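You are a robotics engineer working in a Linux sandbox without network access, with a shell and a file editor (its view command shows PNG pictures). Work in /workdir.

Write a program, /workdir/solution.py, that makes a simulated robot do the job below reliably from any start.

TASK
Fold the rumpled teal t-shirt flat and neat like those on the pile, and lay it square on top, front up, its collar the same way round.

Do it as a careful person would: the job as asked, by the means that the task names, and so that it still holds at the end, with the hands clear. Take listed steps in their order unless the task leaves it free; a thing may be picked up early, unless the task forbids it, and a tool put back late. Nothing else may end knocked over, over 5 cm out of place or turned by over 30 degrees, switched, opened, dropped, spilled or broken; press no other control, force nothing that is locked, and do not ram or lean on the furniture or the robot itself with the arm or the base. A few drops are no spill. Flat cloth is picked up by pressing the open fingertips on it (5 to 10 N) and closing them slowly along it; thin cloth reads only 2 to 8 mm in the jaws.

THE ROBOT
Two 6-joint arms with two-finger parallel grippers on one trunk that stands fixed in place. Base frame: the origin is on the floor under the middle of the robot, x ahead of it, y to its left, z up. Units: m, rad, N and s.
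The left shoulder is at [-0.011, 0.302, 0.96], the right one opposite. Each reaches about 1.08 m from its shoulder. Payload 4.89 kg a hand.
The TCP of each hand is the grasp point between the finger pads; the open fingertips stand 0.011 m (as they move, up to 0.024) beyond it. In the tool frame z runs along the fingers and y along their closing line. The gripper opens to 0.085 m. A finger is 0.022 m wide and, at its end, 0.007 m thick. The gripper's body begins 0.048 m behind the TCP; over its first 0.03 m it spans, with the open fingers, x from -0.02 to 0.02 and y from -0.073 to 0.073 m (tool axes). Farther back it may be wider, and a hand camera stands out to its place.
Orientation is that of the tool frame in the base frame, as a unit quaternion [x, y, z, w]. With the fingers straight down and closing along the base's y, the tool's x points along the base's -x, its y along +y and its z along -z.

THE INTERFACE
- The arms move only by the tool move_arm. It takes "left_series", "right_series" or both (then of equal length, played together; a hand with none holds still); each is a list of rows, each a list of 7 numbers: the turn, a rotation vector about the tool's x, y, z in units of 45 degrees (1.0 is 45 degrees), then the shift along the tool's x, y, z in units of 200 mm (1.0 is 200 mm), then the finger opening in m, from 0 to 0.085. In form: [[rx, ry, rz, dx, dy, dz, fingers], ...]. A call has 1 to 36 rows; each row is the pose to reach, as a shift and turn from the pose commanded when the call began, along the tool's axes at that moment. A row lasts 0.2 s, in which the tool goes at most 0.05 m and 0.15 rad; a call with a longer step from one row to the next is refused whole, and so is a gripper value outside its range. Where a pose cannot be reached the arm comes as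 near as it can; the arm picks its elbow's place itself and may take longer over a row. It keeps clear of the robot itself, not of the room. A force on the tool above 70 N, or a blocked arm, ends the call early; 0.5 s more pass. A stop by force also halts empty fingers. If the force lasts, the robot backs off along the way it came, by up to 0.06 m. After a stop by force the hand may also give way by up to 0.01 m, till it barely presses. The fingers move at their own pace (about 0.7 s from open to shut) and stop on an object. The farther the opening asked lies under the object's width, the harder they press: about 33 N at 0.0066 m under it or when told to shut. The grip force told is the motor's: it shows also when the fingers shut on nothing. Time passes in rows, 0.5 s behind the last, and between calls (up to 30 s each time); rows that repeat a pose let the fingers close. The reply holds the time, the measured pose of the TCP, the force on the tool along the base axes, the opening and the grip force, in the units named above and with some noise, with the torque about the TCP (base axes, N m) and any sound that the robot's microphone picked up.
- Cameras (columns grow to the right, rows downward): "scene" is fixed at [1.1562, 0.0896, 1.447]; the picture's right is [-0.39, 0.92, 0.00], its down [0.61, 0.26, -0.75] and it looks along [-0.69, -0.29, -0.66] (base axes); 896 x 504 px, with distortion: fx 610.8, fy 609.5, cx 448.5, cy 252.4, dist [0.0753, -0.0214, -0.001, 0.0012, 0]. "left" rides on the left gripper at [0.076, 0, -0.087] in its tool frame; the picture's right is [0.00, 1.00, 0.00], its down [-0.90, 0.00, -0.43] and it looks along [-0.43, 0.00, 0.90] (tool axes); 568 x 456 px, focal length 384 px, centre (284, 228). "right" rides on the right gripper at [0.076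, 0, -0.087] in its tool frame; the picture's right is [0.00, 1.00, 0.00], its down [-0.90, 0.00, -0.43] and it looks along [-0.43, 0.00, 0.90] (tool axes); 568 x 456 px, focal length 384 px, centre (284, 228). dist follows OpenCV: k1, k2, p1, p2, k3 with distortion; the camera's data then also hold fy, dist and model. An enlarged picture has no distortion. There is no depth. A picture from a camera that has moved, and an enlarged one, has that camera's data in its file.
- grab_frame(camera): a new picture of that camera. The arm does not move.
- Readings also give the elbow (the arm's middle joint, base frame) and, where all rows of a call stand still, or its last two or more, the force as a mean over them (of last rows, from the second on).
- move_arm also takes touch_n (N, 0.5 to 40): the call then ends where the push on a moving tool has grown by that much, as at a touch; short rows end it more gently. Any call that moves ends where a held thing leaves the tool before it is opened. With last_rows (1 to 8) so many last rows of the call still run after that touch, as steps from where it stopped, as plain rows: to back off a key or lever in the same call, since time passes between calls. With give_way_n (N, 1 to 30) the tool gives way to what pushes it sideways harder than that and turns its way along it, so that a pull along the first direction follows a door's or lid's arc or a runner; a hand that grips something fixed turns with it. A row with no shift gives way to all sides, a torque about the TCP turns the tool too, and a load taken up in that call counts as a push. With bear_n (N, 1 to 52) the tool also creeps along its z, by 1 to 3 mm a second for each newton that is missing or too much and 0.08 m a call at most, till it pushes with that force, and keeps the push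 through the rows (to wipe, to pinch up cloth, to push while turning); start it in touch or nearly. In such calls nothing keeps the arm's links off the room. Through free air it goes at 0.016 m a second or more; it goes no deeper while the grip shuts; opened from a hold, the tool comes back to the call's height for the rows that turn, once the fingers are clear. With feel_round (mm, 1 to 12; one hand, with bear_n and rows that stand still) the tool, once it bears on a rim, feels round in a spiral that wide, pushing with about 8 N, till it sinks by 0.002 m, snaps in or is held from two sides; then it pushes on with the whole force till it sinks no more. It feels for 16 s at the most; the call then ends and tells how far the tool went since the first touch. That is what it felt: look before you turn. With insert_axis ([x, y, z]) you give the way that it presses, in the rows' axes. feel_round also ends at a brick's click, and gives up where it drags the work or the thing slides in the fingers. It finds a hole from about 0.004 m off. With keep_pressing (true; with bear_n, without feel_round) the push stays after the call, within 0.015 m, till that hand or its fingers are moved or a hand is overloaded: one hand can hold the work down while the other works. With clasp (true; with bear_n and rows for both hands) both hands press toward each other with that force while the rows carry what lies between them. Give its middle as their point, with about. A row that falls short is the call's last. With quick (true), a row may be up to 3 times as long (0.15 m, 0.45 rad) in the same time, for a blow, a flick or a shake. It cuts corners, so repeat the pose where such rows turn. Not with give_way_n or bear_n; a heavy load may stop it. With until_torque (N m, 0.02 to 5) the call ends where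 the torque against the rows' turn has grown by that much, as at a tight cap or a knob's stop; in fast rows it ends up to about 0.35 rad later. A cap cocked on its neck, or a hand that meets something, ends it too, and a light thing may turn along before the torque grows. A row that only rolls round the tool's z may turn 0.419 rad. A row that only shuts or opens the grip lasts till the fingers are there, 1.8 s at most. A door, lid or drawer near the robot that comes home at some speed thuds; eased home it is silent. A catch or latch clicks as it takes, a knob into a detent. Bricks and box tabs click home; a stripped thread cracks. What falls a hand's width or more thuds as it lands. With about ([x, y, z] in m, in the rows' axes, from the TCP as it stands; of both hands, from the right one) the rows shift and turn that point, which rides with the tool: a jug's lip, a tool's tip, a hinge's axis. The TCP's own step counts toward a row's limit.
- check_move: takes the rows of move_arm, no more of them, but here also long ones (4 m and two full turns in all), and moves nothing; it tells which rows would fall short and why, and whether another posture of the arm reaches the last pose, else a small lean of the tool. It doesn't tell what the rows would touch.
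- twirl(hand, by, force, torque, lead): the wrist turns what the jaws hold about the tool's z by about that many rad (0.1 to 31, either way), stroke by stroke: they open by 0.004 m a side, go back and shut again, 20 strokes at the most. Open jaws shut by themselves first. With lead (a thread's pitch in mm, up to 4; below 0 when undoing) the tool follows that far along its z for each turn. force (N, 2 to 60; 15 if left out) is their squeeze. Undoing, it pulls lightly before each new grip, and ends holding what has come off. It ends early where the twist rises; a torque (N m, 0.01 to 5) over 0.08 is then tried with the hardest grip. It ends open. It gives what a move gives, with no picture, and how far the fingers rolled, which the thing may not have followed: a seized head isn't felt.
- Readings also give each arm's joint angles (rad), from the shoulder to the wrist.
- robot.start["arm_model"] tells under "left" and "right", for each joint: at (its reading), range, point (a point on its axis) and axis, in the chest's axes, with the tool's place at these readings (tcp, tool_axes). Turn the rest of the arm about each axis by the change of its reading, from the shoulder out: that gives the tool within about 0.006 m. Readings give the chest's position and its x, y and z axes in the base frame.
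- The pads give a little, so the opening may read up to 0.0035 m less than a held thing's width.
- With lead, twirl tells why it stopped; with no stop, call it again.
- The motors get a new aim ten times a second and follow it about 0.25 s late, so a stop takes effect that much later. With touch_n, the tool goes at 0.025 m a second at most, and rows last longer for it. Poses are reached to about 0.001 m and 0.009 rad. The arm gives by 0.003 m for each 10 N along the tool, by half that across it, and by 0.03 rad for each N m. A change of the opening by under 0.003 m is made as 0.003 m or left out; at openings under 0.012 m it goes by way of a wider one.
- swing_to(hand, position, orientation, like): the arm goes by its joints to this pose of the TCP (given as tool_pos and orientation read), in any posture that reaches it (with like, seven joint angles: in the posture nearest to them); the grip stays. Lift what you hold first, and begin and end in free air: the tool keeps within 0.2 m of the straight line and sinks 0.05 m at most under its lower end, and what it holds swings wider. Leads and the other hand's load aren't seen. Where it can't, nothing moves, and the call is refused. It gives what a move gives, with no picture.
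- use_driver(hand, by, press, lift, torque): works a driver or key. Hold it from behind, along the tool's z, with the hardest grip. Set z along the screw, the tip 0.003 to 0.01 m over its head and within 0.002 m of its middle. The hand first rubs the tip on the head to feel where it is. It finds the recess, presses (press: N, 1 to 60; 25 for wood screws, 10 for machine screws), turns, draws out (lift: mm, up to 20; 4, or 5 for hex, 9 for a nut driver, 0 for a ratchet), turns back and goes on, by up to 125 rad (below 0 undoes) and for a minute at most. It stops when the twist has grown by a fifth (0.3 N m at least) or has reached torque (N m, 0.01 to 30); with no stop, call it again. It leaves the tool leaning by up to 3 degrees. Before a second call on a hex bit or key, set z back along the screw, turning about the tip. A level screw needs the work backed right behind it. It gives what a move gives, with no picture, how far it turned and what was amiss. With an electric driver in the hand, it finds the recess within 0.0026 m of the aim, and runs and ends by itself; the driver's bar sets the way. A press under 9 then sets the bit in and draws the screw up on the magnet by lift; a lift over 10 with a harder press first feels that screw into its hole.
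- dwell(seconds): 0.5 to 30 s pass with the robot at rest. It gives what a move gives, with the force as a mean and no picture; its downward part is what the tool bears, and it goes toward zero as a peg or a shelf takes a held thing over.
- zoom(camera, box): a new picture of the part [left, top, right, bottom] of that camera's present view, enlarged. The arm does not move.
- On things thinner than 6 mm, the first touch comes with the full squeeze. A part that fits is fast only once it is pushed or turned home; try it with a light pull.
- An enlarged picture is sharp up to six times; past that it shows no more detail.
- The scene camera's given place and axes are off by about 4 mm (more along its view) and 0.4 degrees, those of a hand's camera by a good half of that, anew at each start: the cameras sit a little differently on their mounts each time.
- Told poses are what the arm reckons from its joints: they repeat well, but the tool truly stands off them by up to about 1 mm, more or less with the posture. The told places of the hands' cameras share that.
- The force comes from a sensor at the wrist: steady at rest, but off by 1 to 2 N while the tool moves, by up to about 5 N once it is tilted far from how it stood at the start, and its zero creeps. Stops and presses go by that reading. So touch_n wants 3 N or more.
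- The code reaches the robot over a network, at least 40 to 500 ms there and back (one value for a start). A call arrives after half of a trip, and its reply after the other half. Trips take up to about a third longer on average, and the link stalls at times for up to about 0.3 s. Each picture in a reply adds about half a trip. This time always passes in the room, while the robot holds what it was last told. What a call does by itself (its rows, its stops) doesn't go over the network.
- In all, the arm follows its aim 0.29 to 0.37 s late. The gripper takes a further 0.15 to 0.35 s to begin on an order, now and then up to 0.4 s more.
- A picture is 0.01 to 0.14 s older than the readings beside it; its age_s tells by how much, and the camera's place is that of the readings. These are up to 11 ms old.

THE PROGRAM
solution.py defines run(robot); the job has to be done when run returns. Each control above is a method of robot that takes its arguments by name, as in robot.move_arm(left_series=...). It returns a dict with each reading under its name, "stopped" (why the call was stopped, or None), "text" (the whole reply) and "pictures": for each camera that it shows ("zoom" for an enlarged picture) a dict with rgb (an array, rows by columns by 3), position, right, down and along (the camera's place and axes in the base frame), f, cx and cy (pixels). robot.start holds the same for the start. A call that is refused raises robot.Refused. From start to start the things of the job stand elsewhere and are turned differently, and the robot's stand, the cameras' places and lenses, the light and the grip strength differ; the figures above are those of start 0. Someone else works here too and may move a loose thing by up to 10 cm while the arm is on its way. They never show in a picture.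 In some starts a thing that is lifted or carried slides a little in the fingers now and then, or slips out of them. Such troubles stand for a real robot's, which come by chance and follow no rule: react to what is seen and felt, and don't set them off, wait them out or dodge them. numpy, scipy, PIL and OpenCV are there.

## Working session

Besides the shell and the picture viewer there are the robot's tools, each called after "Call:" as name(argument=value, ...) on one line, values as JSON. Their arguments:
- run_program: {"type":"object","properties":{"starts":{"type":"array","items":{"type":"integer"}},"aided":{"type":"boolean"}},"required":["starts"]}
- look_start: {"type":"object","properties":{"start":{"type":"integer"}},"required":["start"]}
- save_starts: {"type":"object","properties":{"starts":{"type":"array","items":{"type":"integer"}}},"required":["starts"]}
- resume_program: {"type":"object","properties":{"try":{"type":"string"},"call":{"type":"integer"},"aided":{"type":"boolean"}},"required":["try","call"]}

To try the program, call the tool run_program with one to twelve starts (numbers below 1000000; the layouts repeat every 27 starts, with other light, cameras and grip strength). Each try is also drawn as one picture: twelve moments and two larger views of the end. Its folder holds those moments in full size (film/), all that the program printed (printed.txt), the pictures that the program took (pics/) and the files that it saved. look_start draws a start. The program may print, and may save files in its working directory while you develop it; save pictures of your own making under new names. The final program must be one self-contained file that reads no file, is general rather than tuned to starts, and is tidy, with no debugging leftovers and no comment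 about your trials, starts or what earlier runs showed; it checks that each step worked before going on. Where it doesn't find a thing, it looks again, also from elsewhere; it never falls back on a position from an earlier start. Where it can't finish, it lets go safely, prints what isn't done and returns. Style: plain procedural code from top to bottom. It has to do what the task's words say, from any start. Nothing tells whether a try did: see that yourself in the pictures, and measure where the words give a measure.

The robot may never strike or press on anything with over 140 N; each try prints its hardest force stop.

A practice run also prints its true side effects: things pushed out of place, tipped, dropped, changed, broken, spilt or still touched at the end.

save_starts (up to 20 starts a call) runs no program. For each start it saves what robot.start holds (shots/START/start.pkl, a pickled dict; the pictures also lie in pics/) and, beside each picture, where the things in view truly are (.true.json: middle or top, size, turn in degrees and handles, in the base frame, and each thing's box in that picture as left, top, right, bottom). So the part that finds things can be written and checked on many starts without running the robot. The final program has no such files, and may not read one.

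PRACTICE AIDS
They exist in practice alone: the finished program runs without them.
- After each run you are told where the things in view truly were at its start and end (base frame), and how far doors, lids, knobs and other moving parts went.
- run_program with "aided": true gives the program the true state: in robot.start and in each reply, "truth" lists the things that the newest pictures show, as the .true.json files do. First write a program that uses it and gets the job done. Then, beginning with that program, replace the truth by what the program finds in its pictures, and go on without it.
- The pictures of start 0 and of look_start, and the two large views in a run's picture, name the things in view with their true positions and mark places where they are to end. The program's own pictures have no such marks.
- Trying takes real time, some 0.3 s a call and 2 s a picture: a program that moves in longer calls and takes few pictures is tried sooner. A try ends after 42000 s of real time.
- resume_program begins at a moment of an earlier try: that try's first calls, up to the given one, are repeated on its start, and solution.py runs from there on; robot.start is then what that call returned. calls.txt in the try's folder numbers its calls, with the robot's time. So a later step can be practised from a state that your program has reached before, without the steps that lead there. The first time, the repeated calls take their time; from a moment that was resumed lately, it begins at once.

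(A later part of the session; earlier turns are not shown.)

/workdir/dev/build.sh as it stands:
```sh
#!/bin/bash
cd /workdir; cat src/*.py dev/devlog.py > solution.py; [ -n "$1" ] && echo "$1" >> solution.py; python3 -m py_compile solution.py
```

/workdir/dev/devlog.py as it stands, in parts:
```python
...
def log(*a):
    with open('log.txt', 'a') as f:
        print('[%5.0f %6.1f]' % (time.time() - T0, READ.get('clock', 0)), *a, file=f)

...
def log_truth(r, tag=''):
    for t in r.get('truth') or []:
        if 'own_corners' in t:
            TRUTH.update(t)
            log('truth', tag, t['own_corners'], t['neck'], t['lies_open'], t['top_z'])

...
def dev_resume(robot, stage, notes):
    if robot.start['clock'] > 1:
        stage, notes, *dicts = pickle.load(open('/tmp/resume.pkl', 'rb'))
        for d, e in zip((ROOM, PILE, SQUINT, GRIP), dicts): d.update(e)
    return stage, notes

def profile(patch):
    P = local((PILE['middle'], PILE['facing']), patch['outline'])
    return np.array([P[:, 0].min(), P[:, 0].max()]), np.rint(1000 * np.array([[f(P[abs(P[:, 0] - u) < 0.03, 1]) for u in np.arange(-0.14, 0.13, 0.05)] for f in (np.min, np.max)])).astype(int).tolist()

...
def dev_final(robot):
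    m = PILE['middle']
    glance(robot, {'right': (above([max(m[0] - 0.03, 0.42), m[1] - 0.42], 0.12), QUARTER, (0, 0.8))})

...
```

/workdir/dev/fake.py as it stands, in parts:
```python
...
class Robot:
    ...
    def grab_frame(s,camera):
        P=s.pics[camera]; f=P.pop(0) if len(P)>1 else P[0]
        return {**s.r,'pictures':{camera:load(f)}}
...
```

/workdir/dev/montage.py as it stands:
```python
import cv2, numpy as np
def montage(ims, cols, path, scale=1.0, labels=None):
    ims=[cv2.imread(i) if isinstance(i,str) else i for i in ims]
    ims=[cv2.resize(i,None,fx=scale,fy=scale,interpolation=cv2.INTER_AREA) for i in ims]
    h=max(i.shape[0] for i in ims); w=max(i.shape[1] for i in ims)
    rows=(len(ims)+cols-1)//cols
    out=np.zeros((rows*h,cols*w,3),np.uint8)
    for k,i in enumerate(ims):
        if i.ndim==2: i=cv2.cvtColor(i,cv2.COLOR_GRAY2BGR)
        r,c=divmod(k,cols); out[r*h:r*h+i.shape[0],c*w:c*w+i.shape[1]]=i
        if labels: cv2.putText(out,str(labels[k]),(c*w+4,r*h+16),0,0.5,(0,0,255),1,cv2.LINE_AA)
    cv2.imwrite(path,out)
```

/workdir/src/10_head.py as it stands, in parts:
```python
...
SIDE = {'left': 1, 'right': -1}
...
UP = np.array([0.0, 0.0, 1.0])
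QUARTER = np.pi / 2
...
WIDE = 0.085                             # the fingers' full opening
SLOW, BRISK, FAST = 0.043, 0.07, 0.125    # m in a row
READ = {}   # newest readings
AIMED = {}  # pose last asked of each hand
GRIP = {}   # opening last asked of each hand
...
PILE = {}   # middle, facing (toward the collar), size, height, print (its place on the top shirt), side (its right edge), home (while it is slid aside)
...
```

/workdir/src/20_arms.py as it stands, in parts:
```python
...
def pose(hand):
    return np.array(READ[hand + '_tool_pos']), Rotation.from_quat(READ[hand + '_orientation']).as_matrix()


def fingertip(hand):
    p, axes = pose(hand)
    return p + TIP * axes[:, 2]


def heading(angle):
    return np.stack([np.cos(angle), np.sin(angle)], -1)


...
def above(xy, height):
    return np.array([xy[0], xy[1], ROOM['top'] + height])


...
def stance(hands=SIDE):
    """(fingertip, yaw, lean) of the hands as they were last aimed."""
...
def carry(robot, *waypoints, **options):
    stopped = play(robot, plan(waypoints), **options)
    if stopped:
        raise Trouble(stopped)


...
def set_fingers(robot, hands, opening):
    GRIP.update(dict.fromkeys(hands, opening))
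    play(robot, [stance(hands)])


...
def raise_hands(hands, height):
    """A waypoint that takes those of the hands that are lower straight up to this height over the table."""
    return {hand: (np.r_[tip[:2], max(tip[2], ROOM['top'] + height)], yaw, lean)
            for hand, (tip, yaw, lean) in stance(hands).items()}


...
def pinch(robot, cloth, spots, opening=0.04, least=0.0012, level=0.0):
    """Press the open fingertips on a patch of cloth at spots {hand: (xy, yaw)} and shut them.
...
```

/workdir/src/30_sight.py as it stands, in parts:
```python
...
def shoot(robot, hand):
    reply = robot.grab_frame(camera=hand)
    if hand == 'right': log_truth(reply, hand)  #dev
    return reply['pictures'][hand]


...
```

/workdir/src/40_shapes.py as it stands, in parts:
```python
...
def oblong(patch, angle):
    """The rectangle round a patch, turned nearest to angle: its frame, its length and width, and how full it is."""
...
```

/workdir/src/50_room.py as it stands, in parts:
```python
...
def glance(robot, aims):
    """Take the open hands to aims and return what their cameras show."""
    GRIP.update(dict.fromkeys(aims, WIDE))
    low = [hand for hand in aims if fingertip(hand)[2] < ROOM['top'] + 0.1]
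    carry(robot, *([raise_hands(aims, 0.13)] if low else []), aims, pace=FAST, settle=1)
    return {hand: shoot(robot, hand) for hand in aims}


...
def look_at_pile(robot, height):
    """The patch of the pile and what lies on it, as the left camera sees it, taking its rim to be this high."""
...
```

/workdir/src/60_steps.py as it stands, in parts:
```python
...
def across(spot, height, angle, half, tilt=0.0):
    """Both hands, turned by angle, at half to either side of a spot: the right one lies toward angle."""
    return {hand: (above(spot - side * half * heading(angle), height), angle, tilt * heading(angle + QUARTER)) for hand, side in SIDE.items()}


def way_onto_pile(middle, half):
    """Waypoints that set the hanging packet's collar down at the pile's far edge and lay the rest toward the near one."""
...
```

View /workdir/view/b.png

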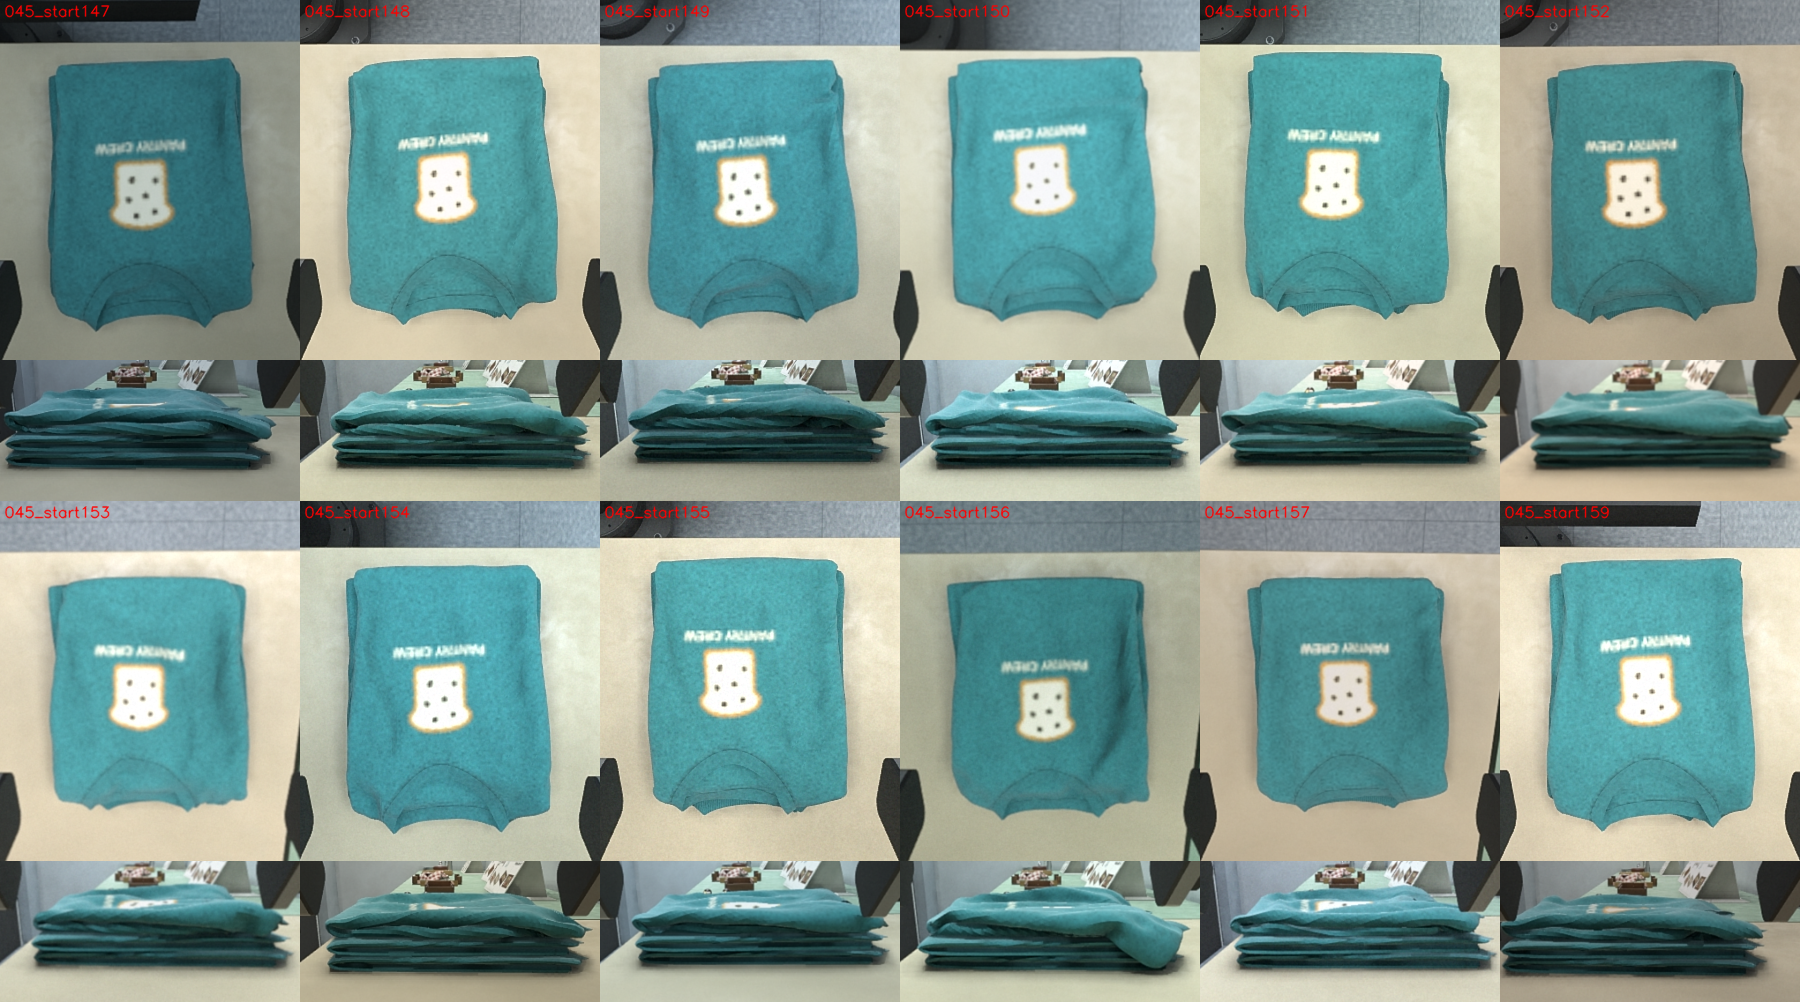

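```bash
cd /workdir && dev/lg 045_start156 128 182 230 | cut -c1-230; sed -n 68,90p runs/045_start156/calls.txt; nproc
```

```text
131.7] move 8 q l [.805 .668 .741] ln[-.01 -.05] off[1 0 1]9 F[-.1, -.1, .5] w.0853 
136.2] move 18 l [.811 .323 .85] ln[-. -.05] off[1 0 0]5 F[-.1, -.5, .3] w.0853 
138.6] move 7 q l [.703 .116 1.203] ln[-.1 -.02] off[1 -1 0]6 F[.1, -.3, .2] w.0853 
138.6] pile [.812 .137] .008 [.35 .29]
138.6] top shirt [.002 -.008]
138.6] pinch [.655 -.126 .009 .009] [.854 -.126 .009 .009] .0
141.9] move 10 q r [.855 -.123 .746] ln[-.18 .] off[0 3 3]3 F[-.9, .8, 3.7] w.05 l [.655 -.127 .746] ln[-. -.] off[-1 -1 4]8 F[-.6, -.7, 8.9] w.0513 
144.3] move 1 r [.855 -.123 .749] ln[-.18 .01] off[1 2 6]10 F[-1.2, -.8, 9.4] w.0049 l [.656 -.126 .75] ln[. -.] off[1 0 7]7 F[.1, 1.9, 13.9] w.0081 
151.2] move 30 l [1. .226 1.172] ln[.61 -.04] off[1 -1 0]6 F[-1.1, -.2, -.6] w.0065 r [1. .026 1.174] ln[.85 .46] off[0 0 2]7 F[-1.7, 2.8, -.4] w.0041 
154.8] move 14 l [.66 .224 .801] ln[.5 .01] off[0 0 0]3 F[.5, .2, .8] w.0059 r [.662 .026 .802] ln[.5 .01] off[0 2 1]5 F[.4, .6, 1.4] w.0041 
156.4] move 1 l [.66 .224 .801] ln[.5 .01] off[0 0 0]5 F[-.3, .3, .8] w.0351 r [.662 .026 .802] ln[.5 .01] off[0 2 1]5 F[-.4, .7, 1.4] w.0348 
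157.6] move 2 l [.623 .224 .807] ln[.5 .01] off[1 0 1]3 F[-.3, .1, .9] w.0351 r [.625 .025 .808] ln[.5 .01] off[1 3 1]5 F[-.3, 1.3, 1.2] w.0348 
160.0] move 7 q l [.624 .224 1.041] ln[. .] off[1 0 1]3 F[.0, -.2, .1] w.0351 r [.5 -.199 1.09] ln[. .01] off[0 1 0]8 F[-.1, .5, .2] w.0348 
162.2] move 7 q r [.783 -.289 .86] ln[.07 .41] off[0 2 0]8 F[-1.6, .6, -.1] w.0853 
162.2] truth right [[.966, .269, .777], [.929, .033, .781], [.938, .138, .792], [.918, .113, .791]] [.99, .13, .781] .3 .819
164.6] move 7 q r [.5 -.319 1.089] ln[.01 .01] off[0 1 -1]13 F[.0, .5, -.1] w.0853 
166.6] move 3 q l [.703 .128 1.202] ln[-.12 -.02] off[1 0 0]6 F[.7, .0, .2] w.0853 
166.6] unpatted (([-.175, .186]), [[-132, -130, -137, -147, -153, -154], [150, 148, 147, 157, 157, 164]])
171.5] move 19 l [.699 .128 .859] ln[-. .] off[1 0 0]2 F[-.1, -.2, -.2] w.0599 
174.2] move 9 l [.699 .043 .858] ln[-. .] off[0 0 0]2 F[-.3, -.3, .2] w.0599 
178.1] move 11 l [.699 .212 .859] ln[-. -.] off[1 0 1]3 F[.0, -.2, -.2] w.0599 
180.3] move 7 q l [.704 .128 1.202] ln[-.1 .] off[2 -1 0]4 F[-.2, .1, .7] w.0848 
180.3] stacked [.361 .319] .8537895206243166 (([-.175, .186]), [[-132, -130, -139, -149, -153, -154], [148, 148, 146, 157, 157, 164]])
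68 124.6 s move_arm
69 124.8 s grab_frame
70 125.0 s grab_frame
71 127.8 s move_arm
72 128.0 s grab_frame
73 131.7 s move_arm
74 136.2 s move_arm
75 138.6 s move_arm
76 138.8 s grab_frame
77 141.9 s move_arm
78 144.3 s move_arm
79 151.2 s move_arm
80 154.8 s move_arm
81 156.4 s move_arm
82 157.6 s move_arm
83 160.0 s move_arm
84 162.2 s move_arm
85 162.3 s grab_frame
86 164.6 s move_arm
87 166.6 s move_arm
88 166.8 s grab_frame
89 171.5 s move_arm
90 174.2 s move_arm
2
```

```bash
cd /workdir && for r in 042_start140 045_start153 045_start147; do echo $r; awk '/packet/{p=1} /stacked|unpatted/{p=0} p' runs/$r/log.txt | grep -A6 pinch | sed 's/0\././g; s/  */ /g' | cut -c1-220; done
```

```text
042_start140
[ 2006 172.8] pinch [ .664 -.115 -.04 -.04 ] [ .859 -.123 -.04 -.04 ] .0
[ 2028 176.5] move 10 q r [ .858 -.123 .746] ln[-.18 . ] off[-1 0 2]7 F[-.8, -.1, 4.6] w.0508 g.6 l [ .664 -.116 .746] ln[ . -.01] off[0 0 4]11 F[-2.1, -.2, 7.9] w.0508 g1.9 
[ 2074 178.3] move 1 r [ .859 -.123 .748] ln[-.17 .01] off[0 0 5]7 F[-.5, -.5, 9.7] w.0059 g26.6 l [ .665 -.117 .749] ln[ .01 -.01] off[ 0 -1 7]15 F[.2, -1.9, 12.4] w.0088 g27.5 
[ 2222 185.7] move 32 l [.998 .246 1.173] ln[ .59 -.1 ] off[ 1 -1 0]2 F[-.6, .2, -.6] w.0073 g26.7 r [1.004 .05 1.173] ln[.93 .5 ] off[ 0 -1 0]1 F[-.5, .4, .0] w.0053 g26.9 
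[ 2285 189.5] move 14 l [.659 .238 .8 ] ln[.5 .01] off[1 1 0]4 F[.3, 1.4, .6] w.0073 g26.6 r [.664 .04 .801] ln[.5 .02] off[0 0 1]3 F[.5, .2, .8] w.0053 g27.2 
[ 2311 191.3] move 1 l [.659 .238 .8 ] ln[.5 .01] off[1 1 0]4 F[-.3, 1.6, -.1] w.0352 g.1 r [.664 .04 .801] ln[.5 .01] off[0 0 1]3 F[-.8, -.5, .4] w.0352 g.1 
[ 2326 192.6] move 2 l [.622 .236 .806] ln[.5 .01] off[ 0 0 -1]4 F[-.3, .5, .4] w.0352 g.2 r [.627 .039 .807] ln[.5 .01] off[0 0 1]2 F[-.4, .0, -.1] w.0352 g.0 
045_start153
[ 2212 153.2] pinch [ .658 -.131 -.008 -.008] [ .857 -.136 -.008 -.008] .0
[ 2235 156.5] move 10 q r [ .856 -.136 .746] ln[-.18 -. ] off[-1 0 3]3 F[.0, -.2, 7.4] w.0509 g1.4 l [ .657 -.132 .746] ln[-. -.01] off[-1 -1 5]11 F[-.6, .0, 7.1] w.0509 g1.3 
[ 2435 162.4] move 1 r [ .857 -.136 .749] ln[-.18 -. ] off[0 0 5]5 F[.2, -.4, 12.1] w.0058 g36.2 l [ .658 -.132 .749] ln[ .01 -.01] off[0 0 7]13 F[.4, -.3, 11.8] w.0083 g8.7 
[ 2583 169.8] move 32 l [.996 .254 1.172] ln[ .57 -.08] off[1 0 0]4 F[.0, -1.0, -1.1] w.007 g3.8 r [1.001 .054 1.172] ln[.94 .49] off[0 0 0]3 F[-.2, 2.9, -.6] w.0048 g37.1 
[ 2644 173.5] move 14 l [.656 .243 .8 ] ln[.5 .01] off[1 1 0]6 F[1.3, -.7, .2] w.0048 g37.3 r [.663 .042 .8 ] ln[.5 .02] off[0 0 0]3 F[1.1, 1.6, .5] w.0048 g37.2 
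[ 2670 175.2] move 1 l [.656 .243 .8 ] ln[.5 .01] off[1 1 0]6 F[.3, -.3, -.5] w.0352 g.0 r [.663 .042 .8 ] ln[.5 .02] off[0 0 0]3 F[.4, 1.7, .1] w.0349 g.0 
[ 2686 176.5] move 2 l [.619 .242 .806] ln[.5 .01] off[1 1 0]6 F[.2, -.3, -.5] w.0349 g.0 r [.626 .041 .805] ln[.5 .02] off[ 0 0 -1]4 F[.6, 1.5, .4] w.0349 g.1 
045_start147
[ 1733 145.3] pinch [ .524 -.124 -.007 -.007] [ .733 -.123 -.007 -.007] .0
[ 1767 148.7] move 10 q r [ .734 -.124 .745] ln[-.12 -. ] off[ 1 -1 2]4 F[-1.8, .2, 5.5] w.0508 g.8 l [ .525 -.125 .746] ln[ . -.01] off[ 1 -1 4]9 F[-.9, -.5, 7.9] w.0512 g2.3 
[ 1907 151.7] move 1 r [ .735 -.124 .748] ln[-.12 -. ] off[ 2 -1 6]4 F[-2.1, -2.2, 1.9] w.0072 g23.5 l [ .526 -.124 .749] ln[ .01 -.01] off[2 0 6]10 F[1.3, .4, 12.4] w.0075 g17.7 
[ 2124 158.2] move 28 l [.61 .222 1.177] ln[ . -.01] off[-1 1 0]6 F[.0, -.7, -1.1] w.0064 g14.8 r [.625 .011 1.177] ln[. .] off[0 0 0]7 F[.2, -.1, -.1] w.0064 g23.7 
[ 2227 162.3] move 15 l [.269 .198 .8 ] ln[.12 .31] off[ 0 -1 0]6 F[1.9, -.4, 2.4] w.0068 g16.0 r [ .283 -.013 .801] ln[.5 .03] off[ 1 -1 0]4 F[2.8, 1.2, 2.7] w.0064 g24.1 
[ 2271 164.0] move 1 l [.268 .199 .8 ] ln[.12 .31] off[ 0 0 -1]6 F[.6, -.1, .4] w.0348 g.0 r [ .283 -.013 .801] ln[.5 .03] off[ 1 -1 0]4 F[2.0, .3, 2.5] w.0352 g.1 
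[ 2308 165.3] move 2 l [.232 .196 .816] ln[.12 .31] off[ 0 -1 -1]10 F[.6, -.3, .7] w.0348 g.2 r [ .246 -.015 .806] ln[.5 .03] off[ 1 -1 0]6 F[1.8, 1.0, 2.1] w.0352 g.0 
```

```bash
cd /workdir && cp $(ls runs/045_start156/ck_*.pkl | tail -1) /tmp/resume.pkl; cat > /tmp/base.py <<'EOF'
def begin(robot):
    READ.update(robot.start)
    AIMED.update({hand: pose(hand) for hand in SIDE})
    dev_resume(robot, 0, 0)
    GRIP.update(dict.fromkeys(SIDE, 0.0))
    PILE.update(middle=np.array([0.812, 0.137]), facing=0.008, side=0.0)
    corners = {'left': np.array([0.655, -0.126]), 'right': np.array([0.854, -0.126])}
    half, fold = norm(corners['left'] - corners['right']) / 2 + 0.001, (corners['left'] + corners['right']) / 2
    return half, fold, QUARTER + 0.009, np.array([0.342, 0.242])

def finish(robot, way):
    set_fingers(robot, SIDE, 0.035)
    upright = {hand: norm(lean - way[-1][hand][2]) for hand, (_, _, lean) in stance().items()}
    carry(robot, *[{hand: (tip + 0.022 * upright[hand] * UP, yaw, lean) for hand, (tip, yaw, lean) in aims.items()} for aims in way[-2:]])
    carry(robot, raise_hands(SIDE, 0.16), {'left': (above(fingertip('left'), 0.3), 0), 'right': (above([0.5, -0.2], 0.35), 0)}, pace=FAST)
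    patch = look_at_pile(robot, PILE['height'] + 0.01)
    log('stacked', *oblong(patch, PILE['facing'])[1:], profile(patch))
    dev_final(robot)

def peek(robot):
    log_truth(robot.grab_frame(camera='scene'), 'scene') 
    shoot(robot, 'right')
EOF
cat > /tmp/exp.py <<'EOF'
def run(robot):
    half, fold, angle, size = begin(robot)
    way = way_onto_pile(PILE['middle'] + 0.004 * heading(PILE['facing'] - QUARTER), half)
    high = size[0] + PILE['height'] + 0.05
    lift = [across(fold - back * heading(angle), height, angle - QUARTER, half) for back, height in ((0.012, 0.08), (0.12, 0.26), (0.17, 0.38))]
    start, end = fold - 0.17 * heading(angle), (way[0]['left'][0] + way[0]['right'][0])[:2] / 2
    turn = [across(start + k * (end - start), high, angle - QUARTER + k * (PILE['facing'] - angle), half) for k in (0.2, 0.4, 0.6, 0.8)]
    peek(robot)
    carry(robot, *lift[:2]); peek(robot)
    carry(robot, lift[2]); peek(robot)
    carry(robot, lift[2], settle=8); peek(robot)
    carry(robot, *turn[:2]); peek(robot)
    carry(robot, *turn[2:], way[0]); peek(robot)
    carry(robot, way[1]); peek(robot)
    carry(robot, way[2]); peek(robot)
    carry(robot, *way[3:-1])
    finish(robot, way)
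EOF
dev/build.sh "$(cat /tmp/base.py /tmp/exp.py)"
```

```text
(no output)
```

Call:
resume_program(try="045_start156", call=78, aided=true)

```text
start 156: the program ran to its end; ended at 178 s after 31 calls; force stops 0; side effects: shirt pile was pushed out of place; picture: runs/046_start156/film.png
truly, at the start (base frame, m): rumpled teal t-shirt middle [0.798, -0.27, 0.783], its own corners (two of the hem, then the upper outer ends) [[0.67, -0.237, 0.745], [0.824, -0.263, 0.747], [0.684, -0.362, 0.742], [0.73, -0.192, 0.741]], the middle of its top edge [0.925, -0.332, 0.746], 14% lying open
truly, at the end (base frame, m): rumpled teal t-shirt middle [0.819, 0.138, 0.792], its own corners (two of the hem, then the upper outer ends) [[0.961, 0.288, 0.763], [0.939, 0.045, 0.781], [0.936, 0.14, 0.791], [0.919, 0.12, 0.785]], the middle of its top edge [0.988, 0.135, 0.781], 30% lying open; folded teal t-shirt middle [0.818, 0.129, 0.769], turned -89.0 degrees
```

```bash
cd /workdir; dev/lg 046_start156 0 999 200; python3 - <<'EOF'
import cv2,glob,numpy as np
f=sorted(glob.glob('runs/046_start156/pics/*scene.png'))[-7:-1]
ims=[cv2.resize(cv2.imread(x),None,fx=.66,fy=.66) for x in f]
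cv2.imwrite('view/a.png',np.vstack([np.hstack(ims[i:i+3]) for i in (0,3)]))
EOF
```

```text
144.3] truth scene [[.756, -.404, .744], [.807, -.4, .746], [.656, -.309, .748], [.825, -.299, .755]] [.759, -.424, .742] .22 .799
144.3] truth right [[.756, -.404, .744], [.807, -.4, .746], [.656, -.309, .748], [.825, -.299, .755]] [.759, -.424, .742] .22 .799
147.0] move 7 l [.655 -.248 .993] ln[.08 -.08] off[1 -1 -7]15 F[.5, .2, -.3] w.0073 r [.856 -.245 .995] ln[-.07 -.] off[0 0 -5]8 F[-.7, .8, -1.2] w.0043 
147.0] truth scene [[.755, -.347, .743], [.804, -.345, .743], [.657, -.271, .783], [.826, -.281, .797]] [.757, -.367, .742] .1 1.014
147.0] truth right [[.755, -.347, .743], [.804, -.345, .743], [.657, -.271, .783], [.827, -.281, .797]] [.757, -.367, .742] .1 1.014
149.1] move 4 l [.657 -.298 1.111] ln[.23 -.36] off[2 -1 -8]12 F[-.9, -.5, .1] w.0067 r [.857 -.294 1.115] ln[.04 -.] off[1 1 -5]7 F[-.9, .6, -.3] w.0043 
149.1] truth scene [[.676, -.326, .799], [.885, -.342, .802], [.732, -.303, .847], [.829, -.297, .891]] [.764, -.295, .779] .07 1.134
149.1] truth right [[.675, -.316, .799], [.884, -.326, .8], [.732, -.293, .847], [.828, -.287, .891]] [.764, -.276, .779] .07 1.134
152.1] move 9 l [.657 -.298 1.112] ln[.28 -.3] off[1 -2 -7]10 F[-.6, -.1, -.1] w.0067 r [.857 -.294 1.115] ln[.04 -.] off[1 2 -5]6 F[-.9, .1, .1] w.0043 
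152.1] truth scene [[.674, -.311, .799], [.883, -.326, .8], [.73, -.292, .848], [.827, -.287, .891]] [.761, -.278, .78] .07 1.135
152.1] truth right [[.674, -.311, .799], [.883, -.325, .8], [.73, -.292, .848], [.827, -.287, .891]] [.761, -.277, .78] .07 1.135
155.1] move 8 l [.773 -.067 1.162] ln[.23 -.17] off[2 -2 -8]9 F[-.2, -.6, -.2] w.0067 r [.935 -.18 1.165] ln[.4 .15] off[0 2 -5]5 F[-1.2, 1.2, .1] w.0043 
155.1] truth scene [[.775, -.074, .845], [.964, -.221, .846], [.866, -.115, .88], [.914, -.152, .933]] [.876, -.104, .831] .08 1.187
155.1] truth right [[.762, -.096, .846], [.952, -.238, .848], [.854, -.131, .88], [.903, -.164, .932]] [.859, -.129, .83] .08 1.187
158.3] move 10 l [.999 .234 1.166] ln[.6 .] off[1 -1 -7]9 F[-.6, .2, .4] w.0065 r [1. .036 1.167] ln[.85 .48] off[0 2 -6]6 F[-2.4, 2.0, -.4] w.0041 
158.3] truth scene [[1.02, .277, .845], [.972, .042, .85], [1.02, .135, .889], [1.009, .117, .905]] [1.037, .129, .834] .08 1.186
158.3] truth right [[.998, .279, .844], [.96, .04, .852], [1.013, .135, .889], [1.001, .118, .906]] [1.026, .129, .834] .08 1.187
160.9] move 2 l [1.002 .234 1.101] ln[.49 -.05] off[1 -1 -7]8 F[-.6, .0, -.6] w.0065 r [1.003 .036 1.102] ln[.77 .39] off[1 2 -5]5 F[-1.5, 2.3, -.4] w.0041 
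160.9] truth scene [[1.012, .273, .779], [.969, .045, .786], [1.023, .135, .824], [1.013, .12, .841]] [1.033, .129, .769] .08 1.122
160.9] truth right [[1.013, .273, .779], [.969, .045, .786], [1.023, .135, .824], [1.013, .12, .841]] [1.034, .129, .769] .08 1.122
164.3] move 6 l [.818 .232 .972] ln[.2 .01] off[0 -2 -6]7 F[.3, -.2, .2] w.0059 r [.82 .034 .972] ln[.2 .] off[1 1 -6]3 F[-.1, .4, .8] w.0041 
164.3] truth scene [[.989, .284, .745], [.97, .048, .781], [1.0, .139, .786], [.971, .119, .786]] [1.036, .13, .742] .2 .992
164.3] truth right [[.989, .284, .745], [.97, .048, .781], [1.0, .139, .786], [.971, .119, .786]] [1.036, .13, .742] .2 .992
166.7] move 6 l [.658 .232 .795] ln[.5 .01] off[0 0 -5]7 F[.9, .1, 2.3] w.0065 r [.66 .032 .795] ln[.5 -.] off[0 1 -5]9 F[1.6, 1.4, 1.8] w.0041 
168.3] move 1 l [.658 .232 .795] ln[.5 .01] off[0 0 -5]7 F[-.3, .3, .7] w.0351 r [.66 .032 .795] ln[.5 -.] off[0 1 -5]9 F[.9, .7, 1.6] w.0351 
169.7] move 2 l [.62 .231 .801] ln[.5 .01] off[-1 -1 -5]7 F[-.3, .3, .2] w.0351 r [.624 .031 .801] ln[.5 -.] off[0 0 -5]9 F[-.1, .8, .4] w.0351 
172.8] move 7 q l [.621 .229 1.035] ln[-.01 .01] off[1 -2 -5]9 F[.0, -.1, .3] w.0351 r [.501 -.199 1.086] ln[-. .] off[1 1 -4]3 F[-.4, .4, .4] w.0351 
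174.7] move 3 q l [.704 .134 1.196] ln[-.12 .01] off[2 -3 -6]10 F[.3, -.1, .2] w.0853 
174.7] stacked [.361 .326] .8339898037171198 (([-.174, .185]), [[-140, -138, -139, -149, -160, -166], [142, 140, 143, 149, 156, 158]])
177.3] move 7 q r [.783 -.283 .855] ln[-. .42] off[1 0 -4]6 F[-1.7, .7, .6] w.0848 
177.3] truth right [[.961, .288, .763], [.939, .045, .781], [.936, .14, .791], [.919, .12, .785]] [.988, .135, .781] .3 .82
```

View /workdir/view/a.png

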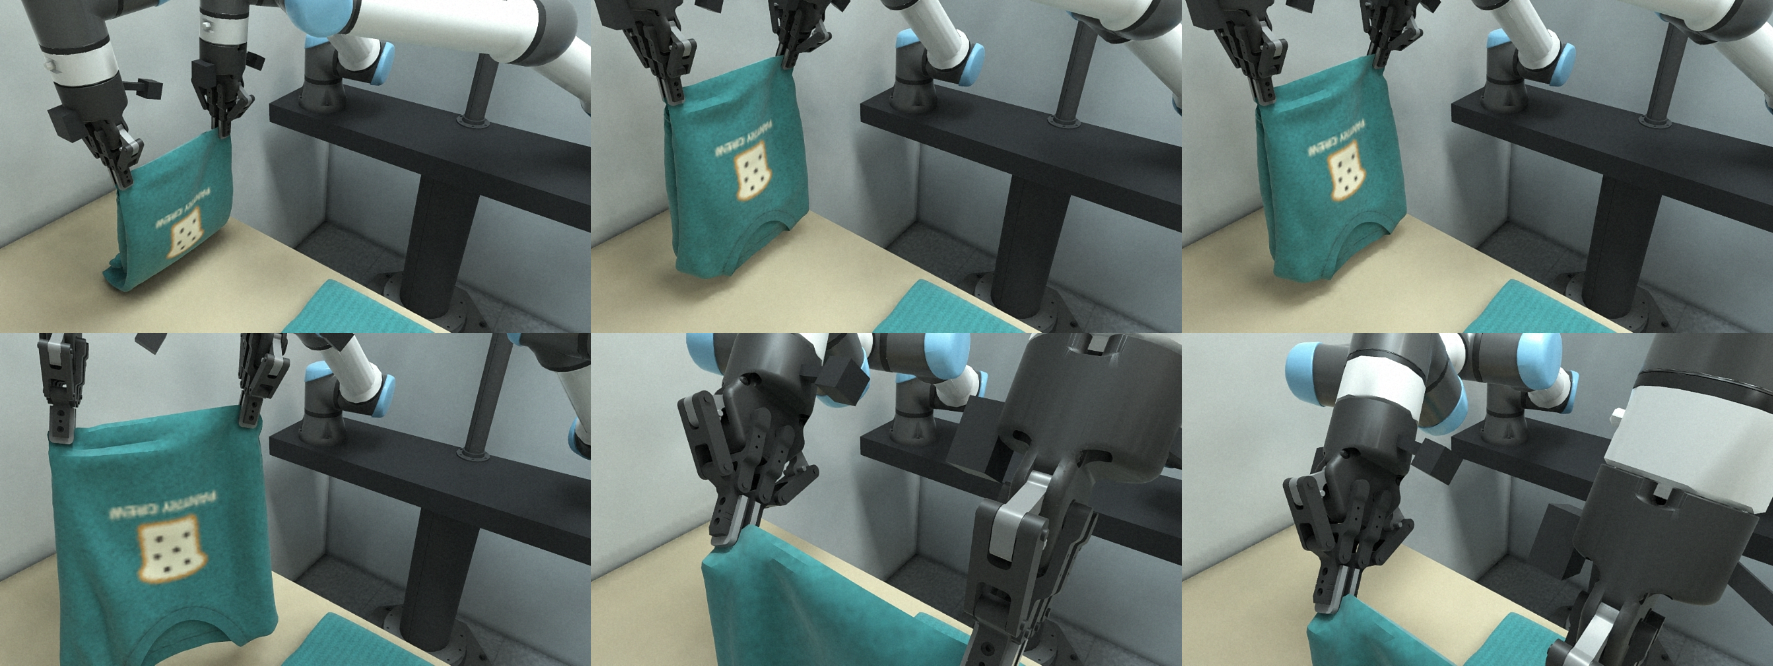

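```bash
cd /workdir && sed -i "s/    dev_resume(robot, 0, 0)/    dev_resume(robot, 0, 0)\n    AIMED.update({h: (AIMED[h][0] - d, AIMED[h][1]) for h, d in (('left', np.array([0.001, -0.001, 0.007])), ('right', np.array([0.0, 0.001, 0.0055])))})/" /tmp/base.py; cat > /tmp/exp.py <<'EOF'
def peek(robot):
    log_truth(robot.grab_frame(camera='scene'), 'scene') 

def way_onto_pile(middle, half):
    length = PILE['size'][0]
    way = [(length - 0.015, length + 0.03, 0), (length - 0.02, length - 0.012, 0), (0.75 * length, 0.84 * length, 0.1), (0.5 * length, 0.59 * length, 0.2),
           (0.065, 0.08, 0.4), (0.022, 0.022, 0.5), (-0.015, 0.028, 0.5)]
    return [across(middle + (along - length / 2) * heading(PILE['facing']), PILE['height'] + height, PILE['facing'] - QUARTER, half, tilt)
            for along, height, tilt in way]

def run(robot):
    half, fold, angle, size = begin(robot)
    way = way_onto_pile(PILE['middle'] + 0.004 * heading(PILE['facing'] - QUARTER), half)
    high = size[0] + PILE['height'] + 0.035
    lift = [across(fold - back * heading(angle), height, angle - QUARTER, half) for back, height in ((0.012, 0.08), (0.12, 0.26), (0.2, 0.33), (0.21, 0.38))]
    start, end = fold - 0.21 * heading(angle), (way[0]['left'][0] + way[0]['right'][0])[:2] / 2
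    turn = [across(start + k * (end - start), high, angle - QUARTER + k * (PILE['facing'] - angle), half) for k in (0.01, 0.03, 0.2, 0.4, 0.6, 0.8, 0.97, 0.99)]
    carry(robot, *lift[:2])
    carry(robot, *lift[2:], pace=0.015); peek(robot)
    carry(robot, *turn, way[0], pace=0.025); peek(robot)
    carry(robot, *way[1:3]); peek(robot)
    carry(robot, *way[3:-1])
    finish(robot, way)
EOF
dev/build.sh "$(cat /tmp/base.py /tmp/exp.py)"
```

```text
(no output)
```

Call:
resume_program(try="045_start156", call=78, aided=true)

```text
start 156: the program ran to its end; ended at 174 s after 15 calls; force stops 0; side effects: shirt pile was pushed out of place; picture: runs/047_start156/film.png
truly, at the start (base frame, m): rumpled teal t-shirt middle [0.798, -0.27, 0.783], its own corners (two of the hem, then the upper outer ends) [[0.67, -0.237, 0.745], [0.824, -0.263, 0.747], [0.684, -0.362, 0.742], [0.73, -0.192, 0.741]], the middle of its top edge [0.925, -0.332, 0.746], 14% lying open
truly, at the end (base frame, m): rumpled teal t-shirt middle [0.813, 0.135, 0.794], its own corners (two of the hem, then the upper outer ends) [[0.959, 0.264, 0.784], [0.93, 0.046, 0.781], [0.923, 0.132, 0.788], [0.891, 0.107, 0.788]], the middle of its top edge [0.986, 0.133, 0.781], 30% lying open; folded teal t-shirt middle [0.818, 0.129, 0.769], turned -89.0 degrees
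```

```bash
cd /workdir; dev/lg 047_start156 0 999 200; cat > dev/cmp.py <<'EOF'
import sys,glob; sys.path.insert(0,'/workdir/dev')
from montage import *
ims=[];lab=[]
for a in sys.argv[1:]:
  for d in sorted(glob.glob(f'/workdir/runs/{a}*')):
    ims.append(cv2.resize(np.vstack([cv2.imread(sorted(glob.glob(d+'/pics/*left.png'))[-1])[60:380,134:434],cv2.resize(cv2.imread(sorted(glob.glob(d+'/pics/*right.png'))[-1])[190:350,100:440][::-1,::-1],(300,141))]),None,fx=1.3,fy=1.3)); lab.append(d.split('/')[-1])
montage(ims,min(4,len(ims)),'/workdir/view/b.png',1,lab)
EOF
python3 dev/cmp.py 046 047
```

```text
147.5] move 7 l [.657 -.25 .999] ln[.09 -.08] off[2 -3 -1]11 F[.1, -.1, -.3] w.0073 r [.856 -.243 1.001] ln[-.06 -.] off[0 2 1]7 F[-1.1, .9, -1.2] w.0043 
150.7] move 12 l [.659 -.339 1.117] ln[.35 -.39] off[3 -2 -2]13 F[-1.0, -.1, -.2] w.0067 r [.857 -.333 1.121] ln[.03 -.01] off[1 3 1]9 F[-.3, .5, -.5] w.0043 
150.7] truth scene [[.684, -.35, .805], [.875, -.364, .808], [.72, -.333, .858], [.832, -.33, .9]] [.761, -.323, .786] .07 1.14
158.8] move 35 l [.974 .233 1.157] ln[.45 -.2] off[3 -2 -1]9 F[-1.1, -.2, .1] w.0065 r [.973 .036 1.157] ln[.72 .41] off[0 3 0]4 F[-1.3, 1.5, -.6] w.0041 
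158.8] truth scene [[.984, .237, .834], [.941, .043, .843], [.984, .137, .88], [.989, .086, .916]] [1.005, .133, .825] .07 1.18
160.8] move 4 l [.9 .232 1.072] ln[.12 .] off[2 -2 0]11 F[.0, .0, .3] w.0065 r [.9 .036 1.071] ln[.39 .17] off[0 2 0]4 F[-.9, 1.4, .4] w.0041 
160.8] truth scene [[.975, .252, .776], [.931, .047, .781], [.925, .132, .789], [.908, .106, .812]] [1.013, .13, .764] .12 1.092
164.6] move 9 l [.659 .231 .802] ln[.49 .01] off[0 -1 2]13 F[.3, .1, 1.0] w.0059 r [.66 .033 .801] ln[.49 .] off[0 1 1]11 F[1.0, 1.5, 2.3] w.0041 
166.2] move 1 l [.659 .231 .802] ln[.49 .01] off[0 -1 2]13 F[-.4, .3, .8] w.0351 r [.66 .033 .801] ln[.5 .01] off[0 1 1]2 F[-.2, 1.4, 2.1] w.0351 
167.4] move 2 l [.622 .231 .809] ln[.49 .01] off[0 -1 3]11 F[-.4, .3, .3] w.0351 r [.623 .032 .807] ln[.5 .] off[0 1 0]4 F[-.7, 1.4, 1.9] w.0351 
169.6] move 7 q l [.623 .228 1.042] ln[-.01 .] off[1 -3 2]7 F[.2, .0, .0] w.0351 r [.5 -.197 1.092] ln[. .01] off[0 3 2]7 F[-.5, .7, .3] w.0351 
171.4] move 3 q l [.704 .134 1.204] ln[-.12 .01] off[2 -3 1]9 F[.3, -.1, -.1] w.0848 
171.4] stacked [.36 .326] .8446830265848669 (([-.174, .185]), [[-140, -138, -145, -157, -164, -164], [142, 140, 145, 153, 160, 160]])
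173.9] move 7 q r [.782 -.282 .861] ln[-. .41] off[0 1 1]9 F[-1.6, .4, .2] w.0848 
173.9] truth right [[.959, .264, .784], [.93, .046, .781], [.923, .132, .788], [.891, .107, .788]] [.986, .133, .781] .3 .823
```

View /workdir/view/b.png

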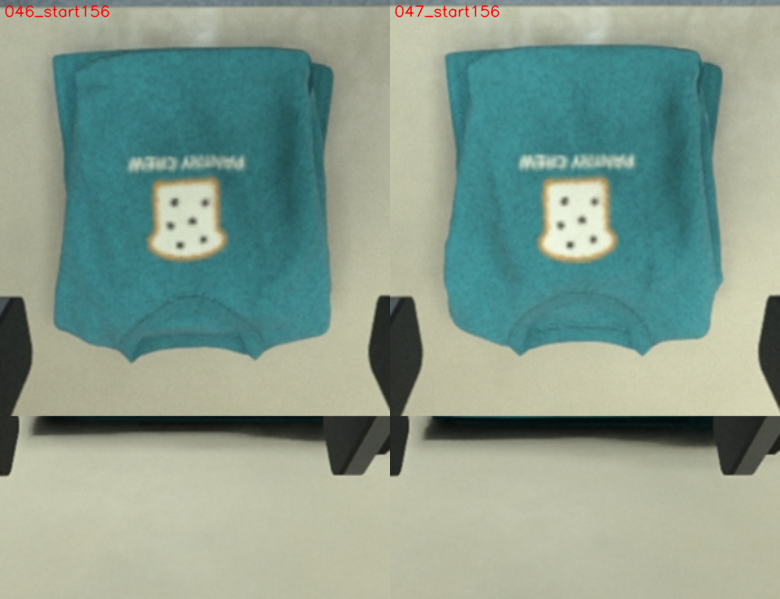

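```bash
cd /workdir && grep -v "AIMED.update({h: (AIMED" /tmp/base.py > /tmp/base2.py; cat > /tmp/exp.py <<'EOF'
def peek(robot):
    log_truth(robot.grab_frame(camera='scene'), 'scene') 

def dev_final(robot):
    m = PILE['middle']
    glance(robot, {'left': (above([max(m[0] - 0.03, 0.42), m[1] + 0.4], 0.14), -QUARTER, (0, -0.75))}); shoot(robot, 'right')

def way_onto_pile(middle, half):
    length = PILE['size'][0]
    way = [(length - 0.015, length + 0.03, 0), (length - 0.02, length - 0.012, 0), (0.75 * length, 0.84 * length, 0.1), (0.5 * length, 0.59 * length, 0.2),
           (0.065, 0.08, 0.4), (0.022, 0.022, 0.5), (-0.015, 0.028, 0.5)]
    return [across(middle + (along - length / 2) * heading(PILE['facing']), PILE['height'] + height, PILE['facing'] - QUARTER, half, tilt)
            for along, height, tilt in way]

def run(robot):
    half, fold, angle, size = begin(robot)
    GRIP.update(dict.fromkeys(SIDE, WIDE))
    half -= INB
    fold = fold - DEEP * heading(angle)
    pinch(robot, {'middle': fold - [0, 0.17]}, {hand: (fold - [side * (half - 0.001), 0], angle - QUARTER) for hand, side in SIDE.items()}, opening=OPEN, least=0.0047)
    way = way_onto_pile(PILE['middle'] + 0.004 * heading(PILE['facing'] - QUARTER), half)
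    high = size[0] + PILE['height'] + 0.035
    lift = [across(fold - back * heading(angle), height, angle - QUARTER, half) for back, height in ((0.012, 0.08), (0.12, 0.26), (0.17, 0.38))]
    start, end = fold - 0.17 * heading(angle), (way[0]['left'][0] + way[0]['right'][0])[:2] / 2
    turn = [across(start + k * (end - start), high, angle - QUARTER + k * (PILE['facing'] - angle), half) for k in (0.2, 0.4, 0.6, 0.8)]
    carry(robot, *lift); peek(robot)
    carry(robot, *turn, way[0], settle=2); peek(robot)
    carry(robot, *way[1:-1])
    finish(robot, way)
EOF
cat > dev/cmp.py <<'EOF'
import sys,glob; sys.path.insert(0,'/workdir/dev')
from montage import *
ims=[];lab=[]
for a in sys.argv[1:]:
  for d in sorted(glob.glob(f'/workdir/runs/{a}*')):
    L=sorted(glob.glob(d+'/pics/*left.png')); S=sorted(glob.glob(d+'/pics/*scene.png'))
    ims.append(cv2.resize(np.vstack([cv2.resize(cv2.imread(S[-2])[60:460,50:450],(300,300)),cv2.imread(L[-2])[60:380,134:434],cv2.resize(cv2.imread(L[-1])[150:350,100:440][::-1,::-1],(300,176))]),None,fx=1.2,fy=1.2)); lab.append(d.split('/')[-1])
montage(ims,min(5,len(ims)),'/workdir/view/b.png',1,lab)
EOF
dev/build.sh "$(cat /tmp/base2.py /tmp/exp.py; echo 'INB, DEEP, OPEN = 0.017, 0.0, 0.05')"
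```

```text
(no output)
```

Call:
resume_program(try="045_start156", call=76, aided=true)

```text
start 156: the program ran to its end; ended at 169 s after 15 calls; force stops 0; side effects: shirt pile was pushed out of place; picture: runs/048_start156/film.png
truly, at the start (base frame, m): rumpled teal t-shirt middle [0.798, -0.27, 0.783], its own corners (two of the hem, then the upper outer ends) [[0.67, -0.237, 0.745], [0.824, -0.263, 0.747], [0.684, -0.362, 0.742], [0.73, -0.192, 0.741]], the middle of its top edge [0.925, -0.332, 0.746], 14% lying open
truly, at the end (base frame, m): rumpled teal t-shirt middle [0.797, 0.145, 0.794], its own corners (two of the hem, then the upper outer ends) [[0.913, 0.308, 0.747], [0.934, 0.053, 0.781], [0.874, 0.193, 0.796], [0.874, 0.106, 0.784]], the middle of its top edge [0.977, 0.122, 0.781], 28% lying open; folded teal t-shirt middle [0.838, 0.15, 0.749], turned -91.0 degrees; folded teal t-shirt middle [0.818, 0.129, 0.769], turned -89.0 degrees
```

```bash
cd /workdir && dev/build.sh "$(cat /tmp/base2.py /tmp/exp.py; echo 'INB, DEEP, OPEN = 0.034, 0.0, 0.05')"
```

```text
(no output)
```

Call:
resume_program(try="045_start156", call=76, aided=true)

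```text
start 156: the program ran to its end; ended at 166 s after 15 calls; force stops 0; side effects: shirt pile was pushed out of place; picture: runs/049_start156/film.png
truly, at the start (base frame, m): rumpled teal t-shirt middle [0.798, -0.27, 0.783], its own corners (two of the hem, then the upper outer ends) [[0.67, -0.237, 0.745], [0.824, -0.263, 0.747], [0.684, -0.362, 0.742], [0.73, -0.192, 0.741]], the middle of its top edge [0.925, -0.332, 0.746], 14% lying open
truly, at the end (base frame, m): rumpled teal t-shirt middle [0.791, 0.151, 0.794], its own corners (two of the hem, then the upper outer ends) [[0.919, 0.262, 0.781], [0.935, 0.059, 0.783], [0.879, 0.201, 0.798], [0.864, 0.111, 0.789]], the middle of its top edge [0.973, 0.152, 0.781], 28% lying open; folded teal t-shirt middle [0.838, 0.15, 0.749], turned -91.0 degrees; folded teal t-shirt middle [0.818, 0.129, 0.769], turned -89.0 degrees
```

```bash
cd /workdir; for r in 048 049; do dev/lg ${r}_start156 0 999 180 | grep -v 'w\.0[38]'; done; python3 dev/cmp.py 048 049
```

```text
138.8] pinch [.672 -.126 .009 .009] [.837 -.126 .009 .009] .0
141.8] move 10 q r [.838 -.128 .746] ln[-.12 -.01] off[1 -2 3]10 F[-.6, .4, 7.4] w.0508 l [.673 -.128 .748] ln[.19 -.01] off[1 -2 4]13 F[-1.2, .4, 5.4] w.0508 
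147.6] move 1 r [.839 -.128 .749] ln[-.11 -.01] off[2 -2 6]8 F[-.3, -1.2, 11.3] w.0084 l [.674 -.129 .75] ln[.19 -.01] off[2 -2 7]15 F[1.5, -1.2, 10.2] w.0084 
150.9] move 11 l [.672 -.297 1.122] ln[.34 -.33] off[-1 0 2]5 F[-1.2, .1, -.4] w.0076 r [.839 -.297 1.12] ln[-. -.] off[0 -1 0]4 F[-.7, .7, -.9] w.0076 
150.9] truth scene [[.679, -.314, .812], [.835, -.297, .808], [.687, -.281, .894], [.817, -.293, .904]] [.776, -.273, .788] .06 1.142
155.4] move 17 l [.971 .217 1.158] ln[.47 -.21] off[0 0 0]7 F[-1.2, -.9, .0] w.0067 r [.974 .049 1.157] ln[.76 .4] off[2 -2 -1]5 F[-1.2, 2.4, -.3] w.0073 
155.4] truth scene [[.951, .247, .842], [.963, .056, .842], [.982, .185, .923], [.985, .093, .922]] [1.008, .119, .828] .07 1.178
159.2] move 13 l [.659 .214 .8] ln[.5 .] off[0 -1 0]4 F[-.1, .2, 1.5] w.0067 r [.661 .047 .8] ln[.5 .17] off[1 -1 -1]5 F[.3, 1.2, 1.3] w.0073 
165.7] stacked [.366 .306] .8450106076548646 (([-.184, .18]), [[-140, -138, -139, -139, -140, -140], [142, 143, 155, 161, 165, 144]])
168.5] truth right [[.913, .308, .747], [.934, .053, .781], [.874, .193, .796], [.874, .106, .784]] [.977, .122, .781] .28 .837
138.8] pinch [.689 -.126 .009 .009] [.82 -.126 .009 .009] .0
141.8] move 10 q r [.821 -.128 .748] ln[-.24 -.01] off[1 -2 3]15 F[-1.3, .0, 9.4] w.0513 l [.69 -.128 .748] ln[.24 -.01] off[1 -2 4]11 F[-.4, .5, 5.8] w.0505 
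143.8] move 1 r [.822 -.128 .751] ln[-.24 -.] off[2 -2 6]5 F[-2.5, -.8, 13.5] w.0076 l [.69 -.128 .751] ln[.25 -.01] off[1 -2 7]12 F[1.4, -1.2, 9.9] w.0084 
146.9] move 11 l [.69 -.296 1.121] ln[.3 -.41] off[0 0 1]6 F[-1.1, -.1, -.5] w.0076 r [.823 -.297 1.119] ln[-.06 .14] off[0 -2 0]1 F[-1.6, .5, -.8] w.0067 
146.9] truth scene [[.682, -.335, .818], [.852, -.317, .809], [.683, -.298, .894], [.811, -.307, .909]] [.766, -.302, .794] .07 1.142
151.3] move 17 l [.972 .201 1.157] ln[.48 -.2] off[1 0 -1]6 F[-1.3, -.6, .0] w.0073 r [.974 .066 1.157] ln[.78 .44] off[2 -2 -1]2 F[-2.0, 1.8, .0] w.0067 
151.3] truth scene [[.947, .235, .844], [.953, .064, .835], [.985, .192, .923], [.99, .103, .927]] [1.007, .142, .827] .07 1.181
155.0] move 13 l [.659 .196 .801] ln[.46 -.03] off[0 -2 0]6 F[.1, -.5, 2.5] w.0073 r [.662 .064 .8] ln[.45 .4] off[2 -2 0]9 F[-.8, 2.5, 2.0] w.0067 
161.8] stacked [.352 .313] .8632805540282524 (([-.181, .172]), [[-140, -138, -139, -139, -140, -140], [142, 152, 161, 169, 169, 158]])
165.4] truth right [[.919, .262, .781], [.935, .059, .783], [.879, .201, .798], [.864, .111, .789]] [.973, .152, .781] .28 .833
```

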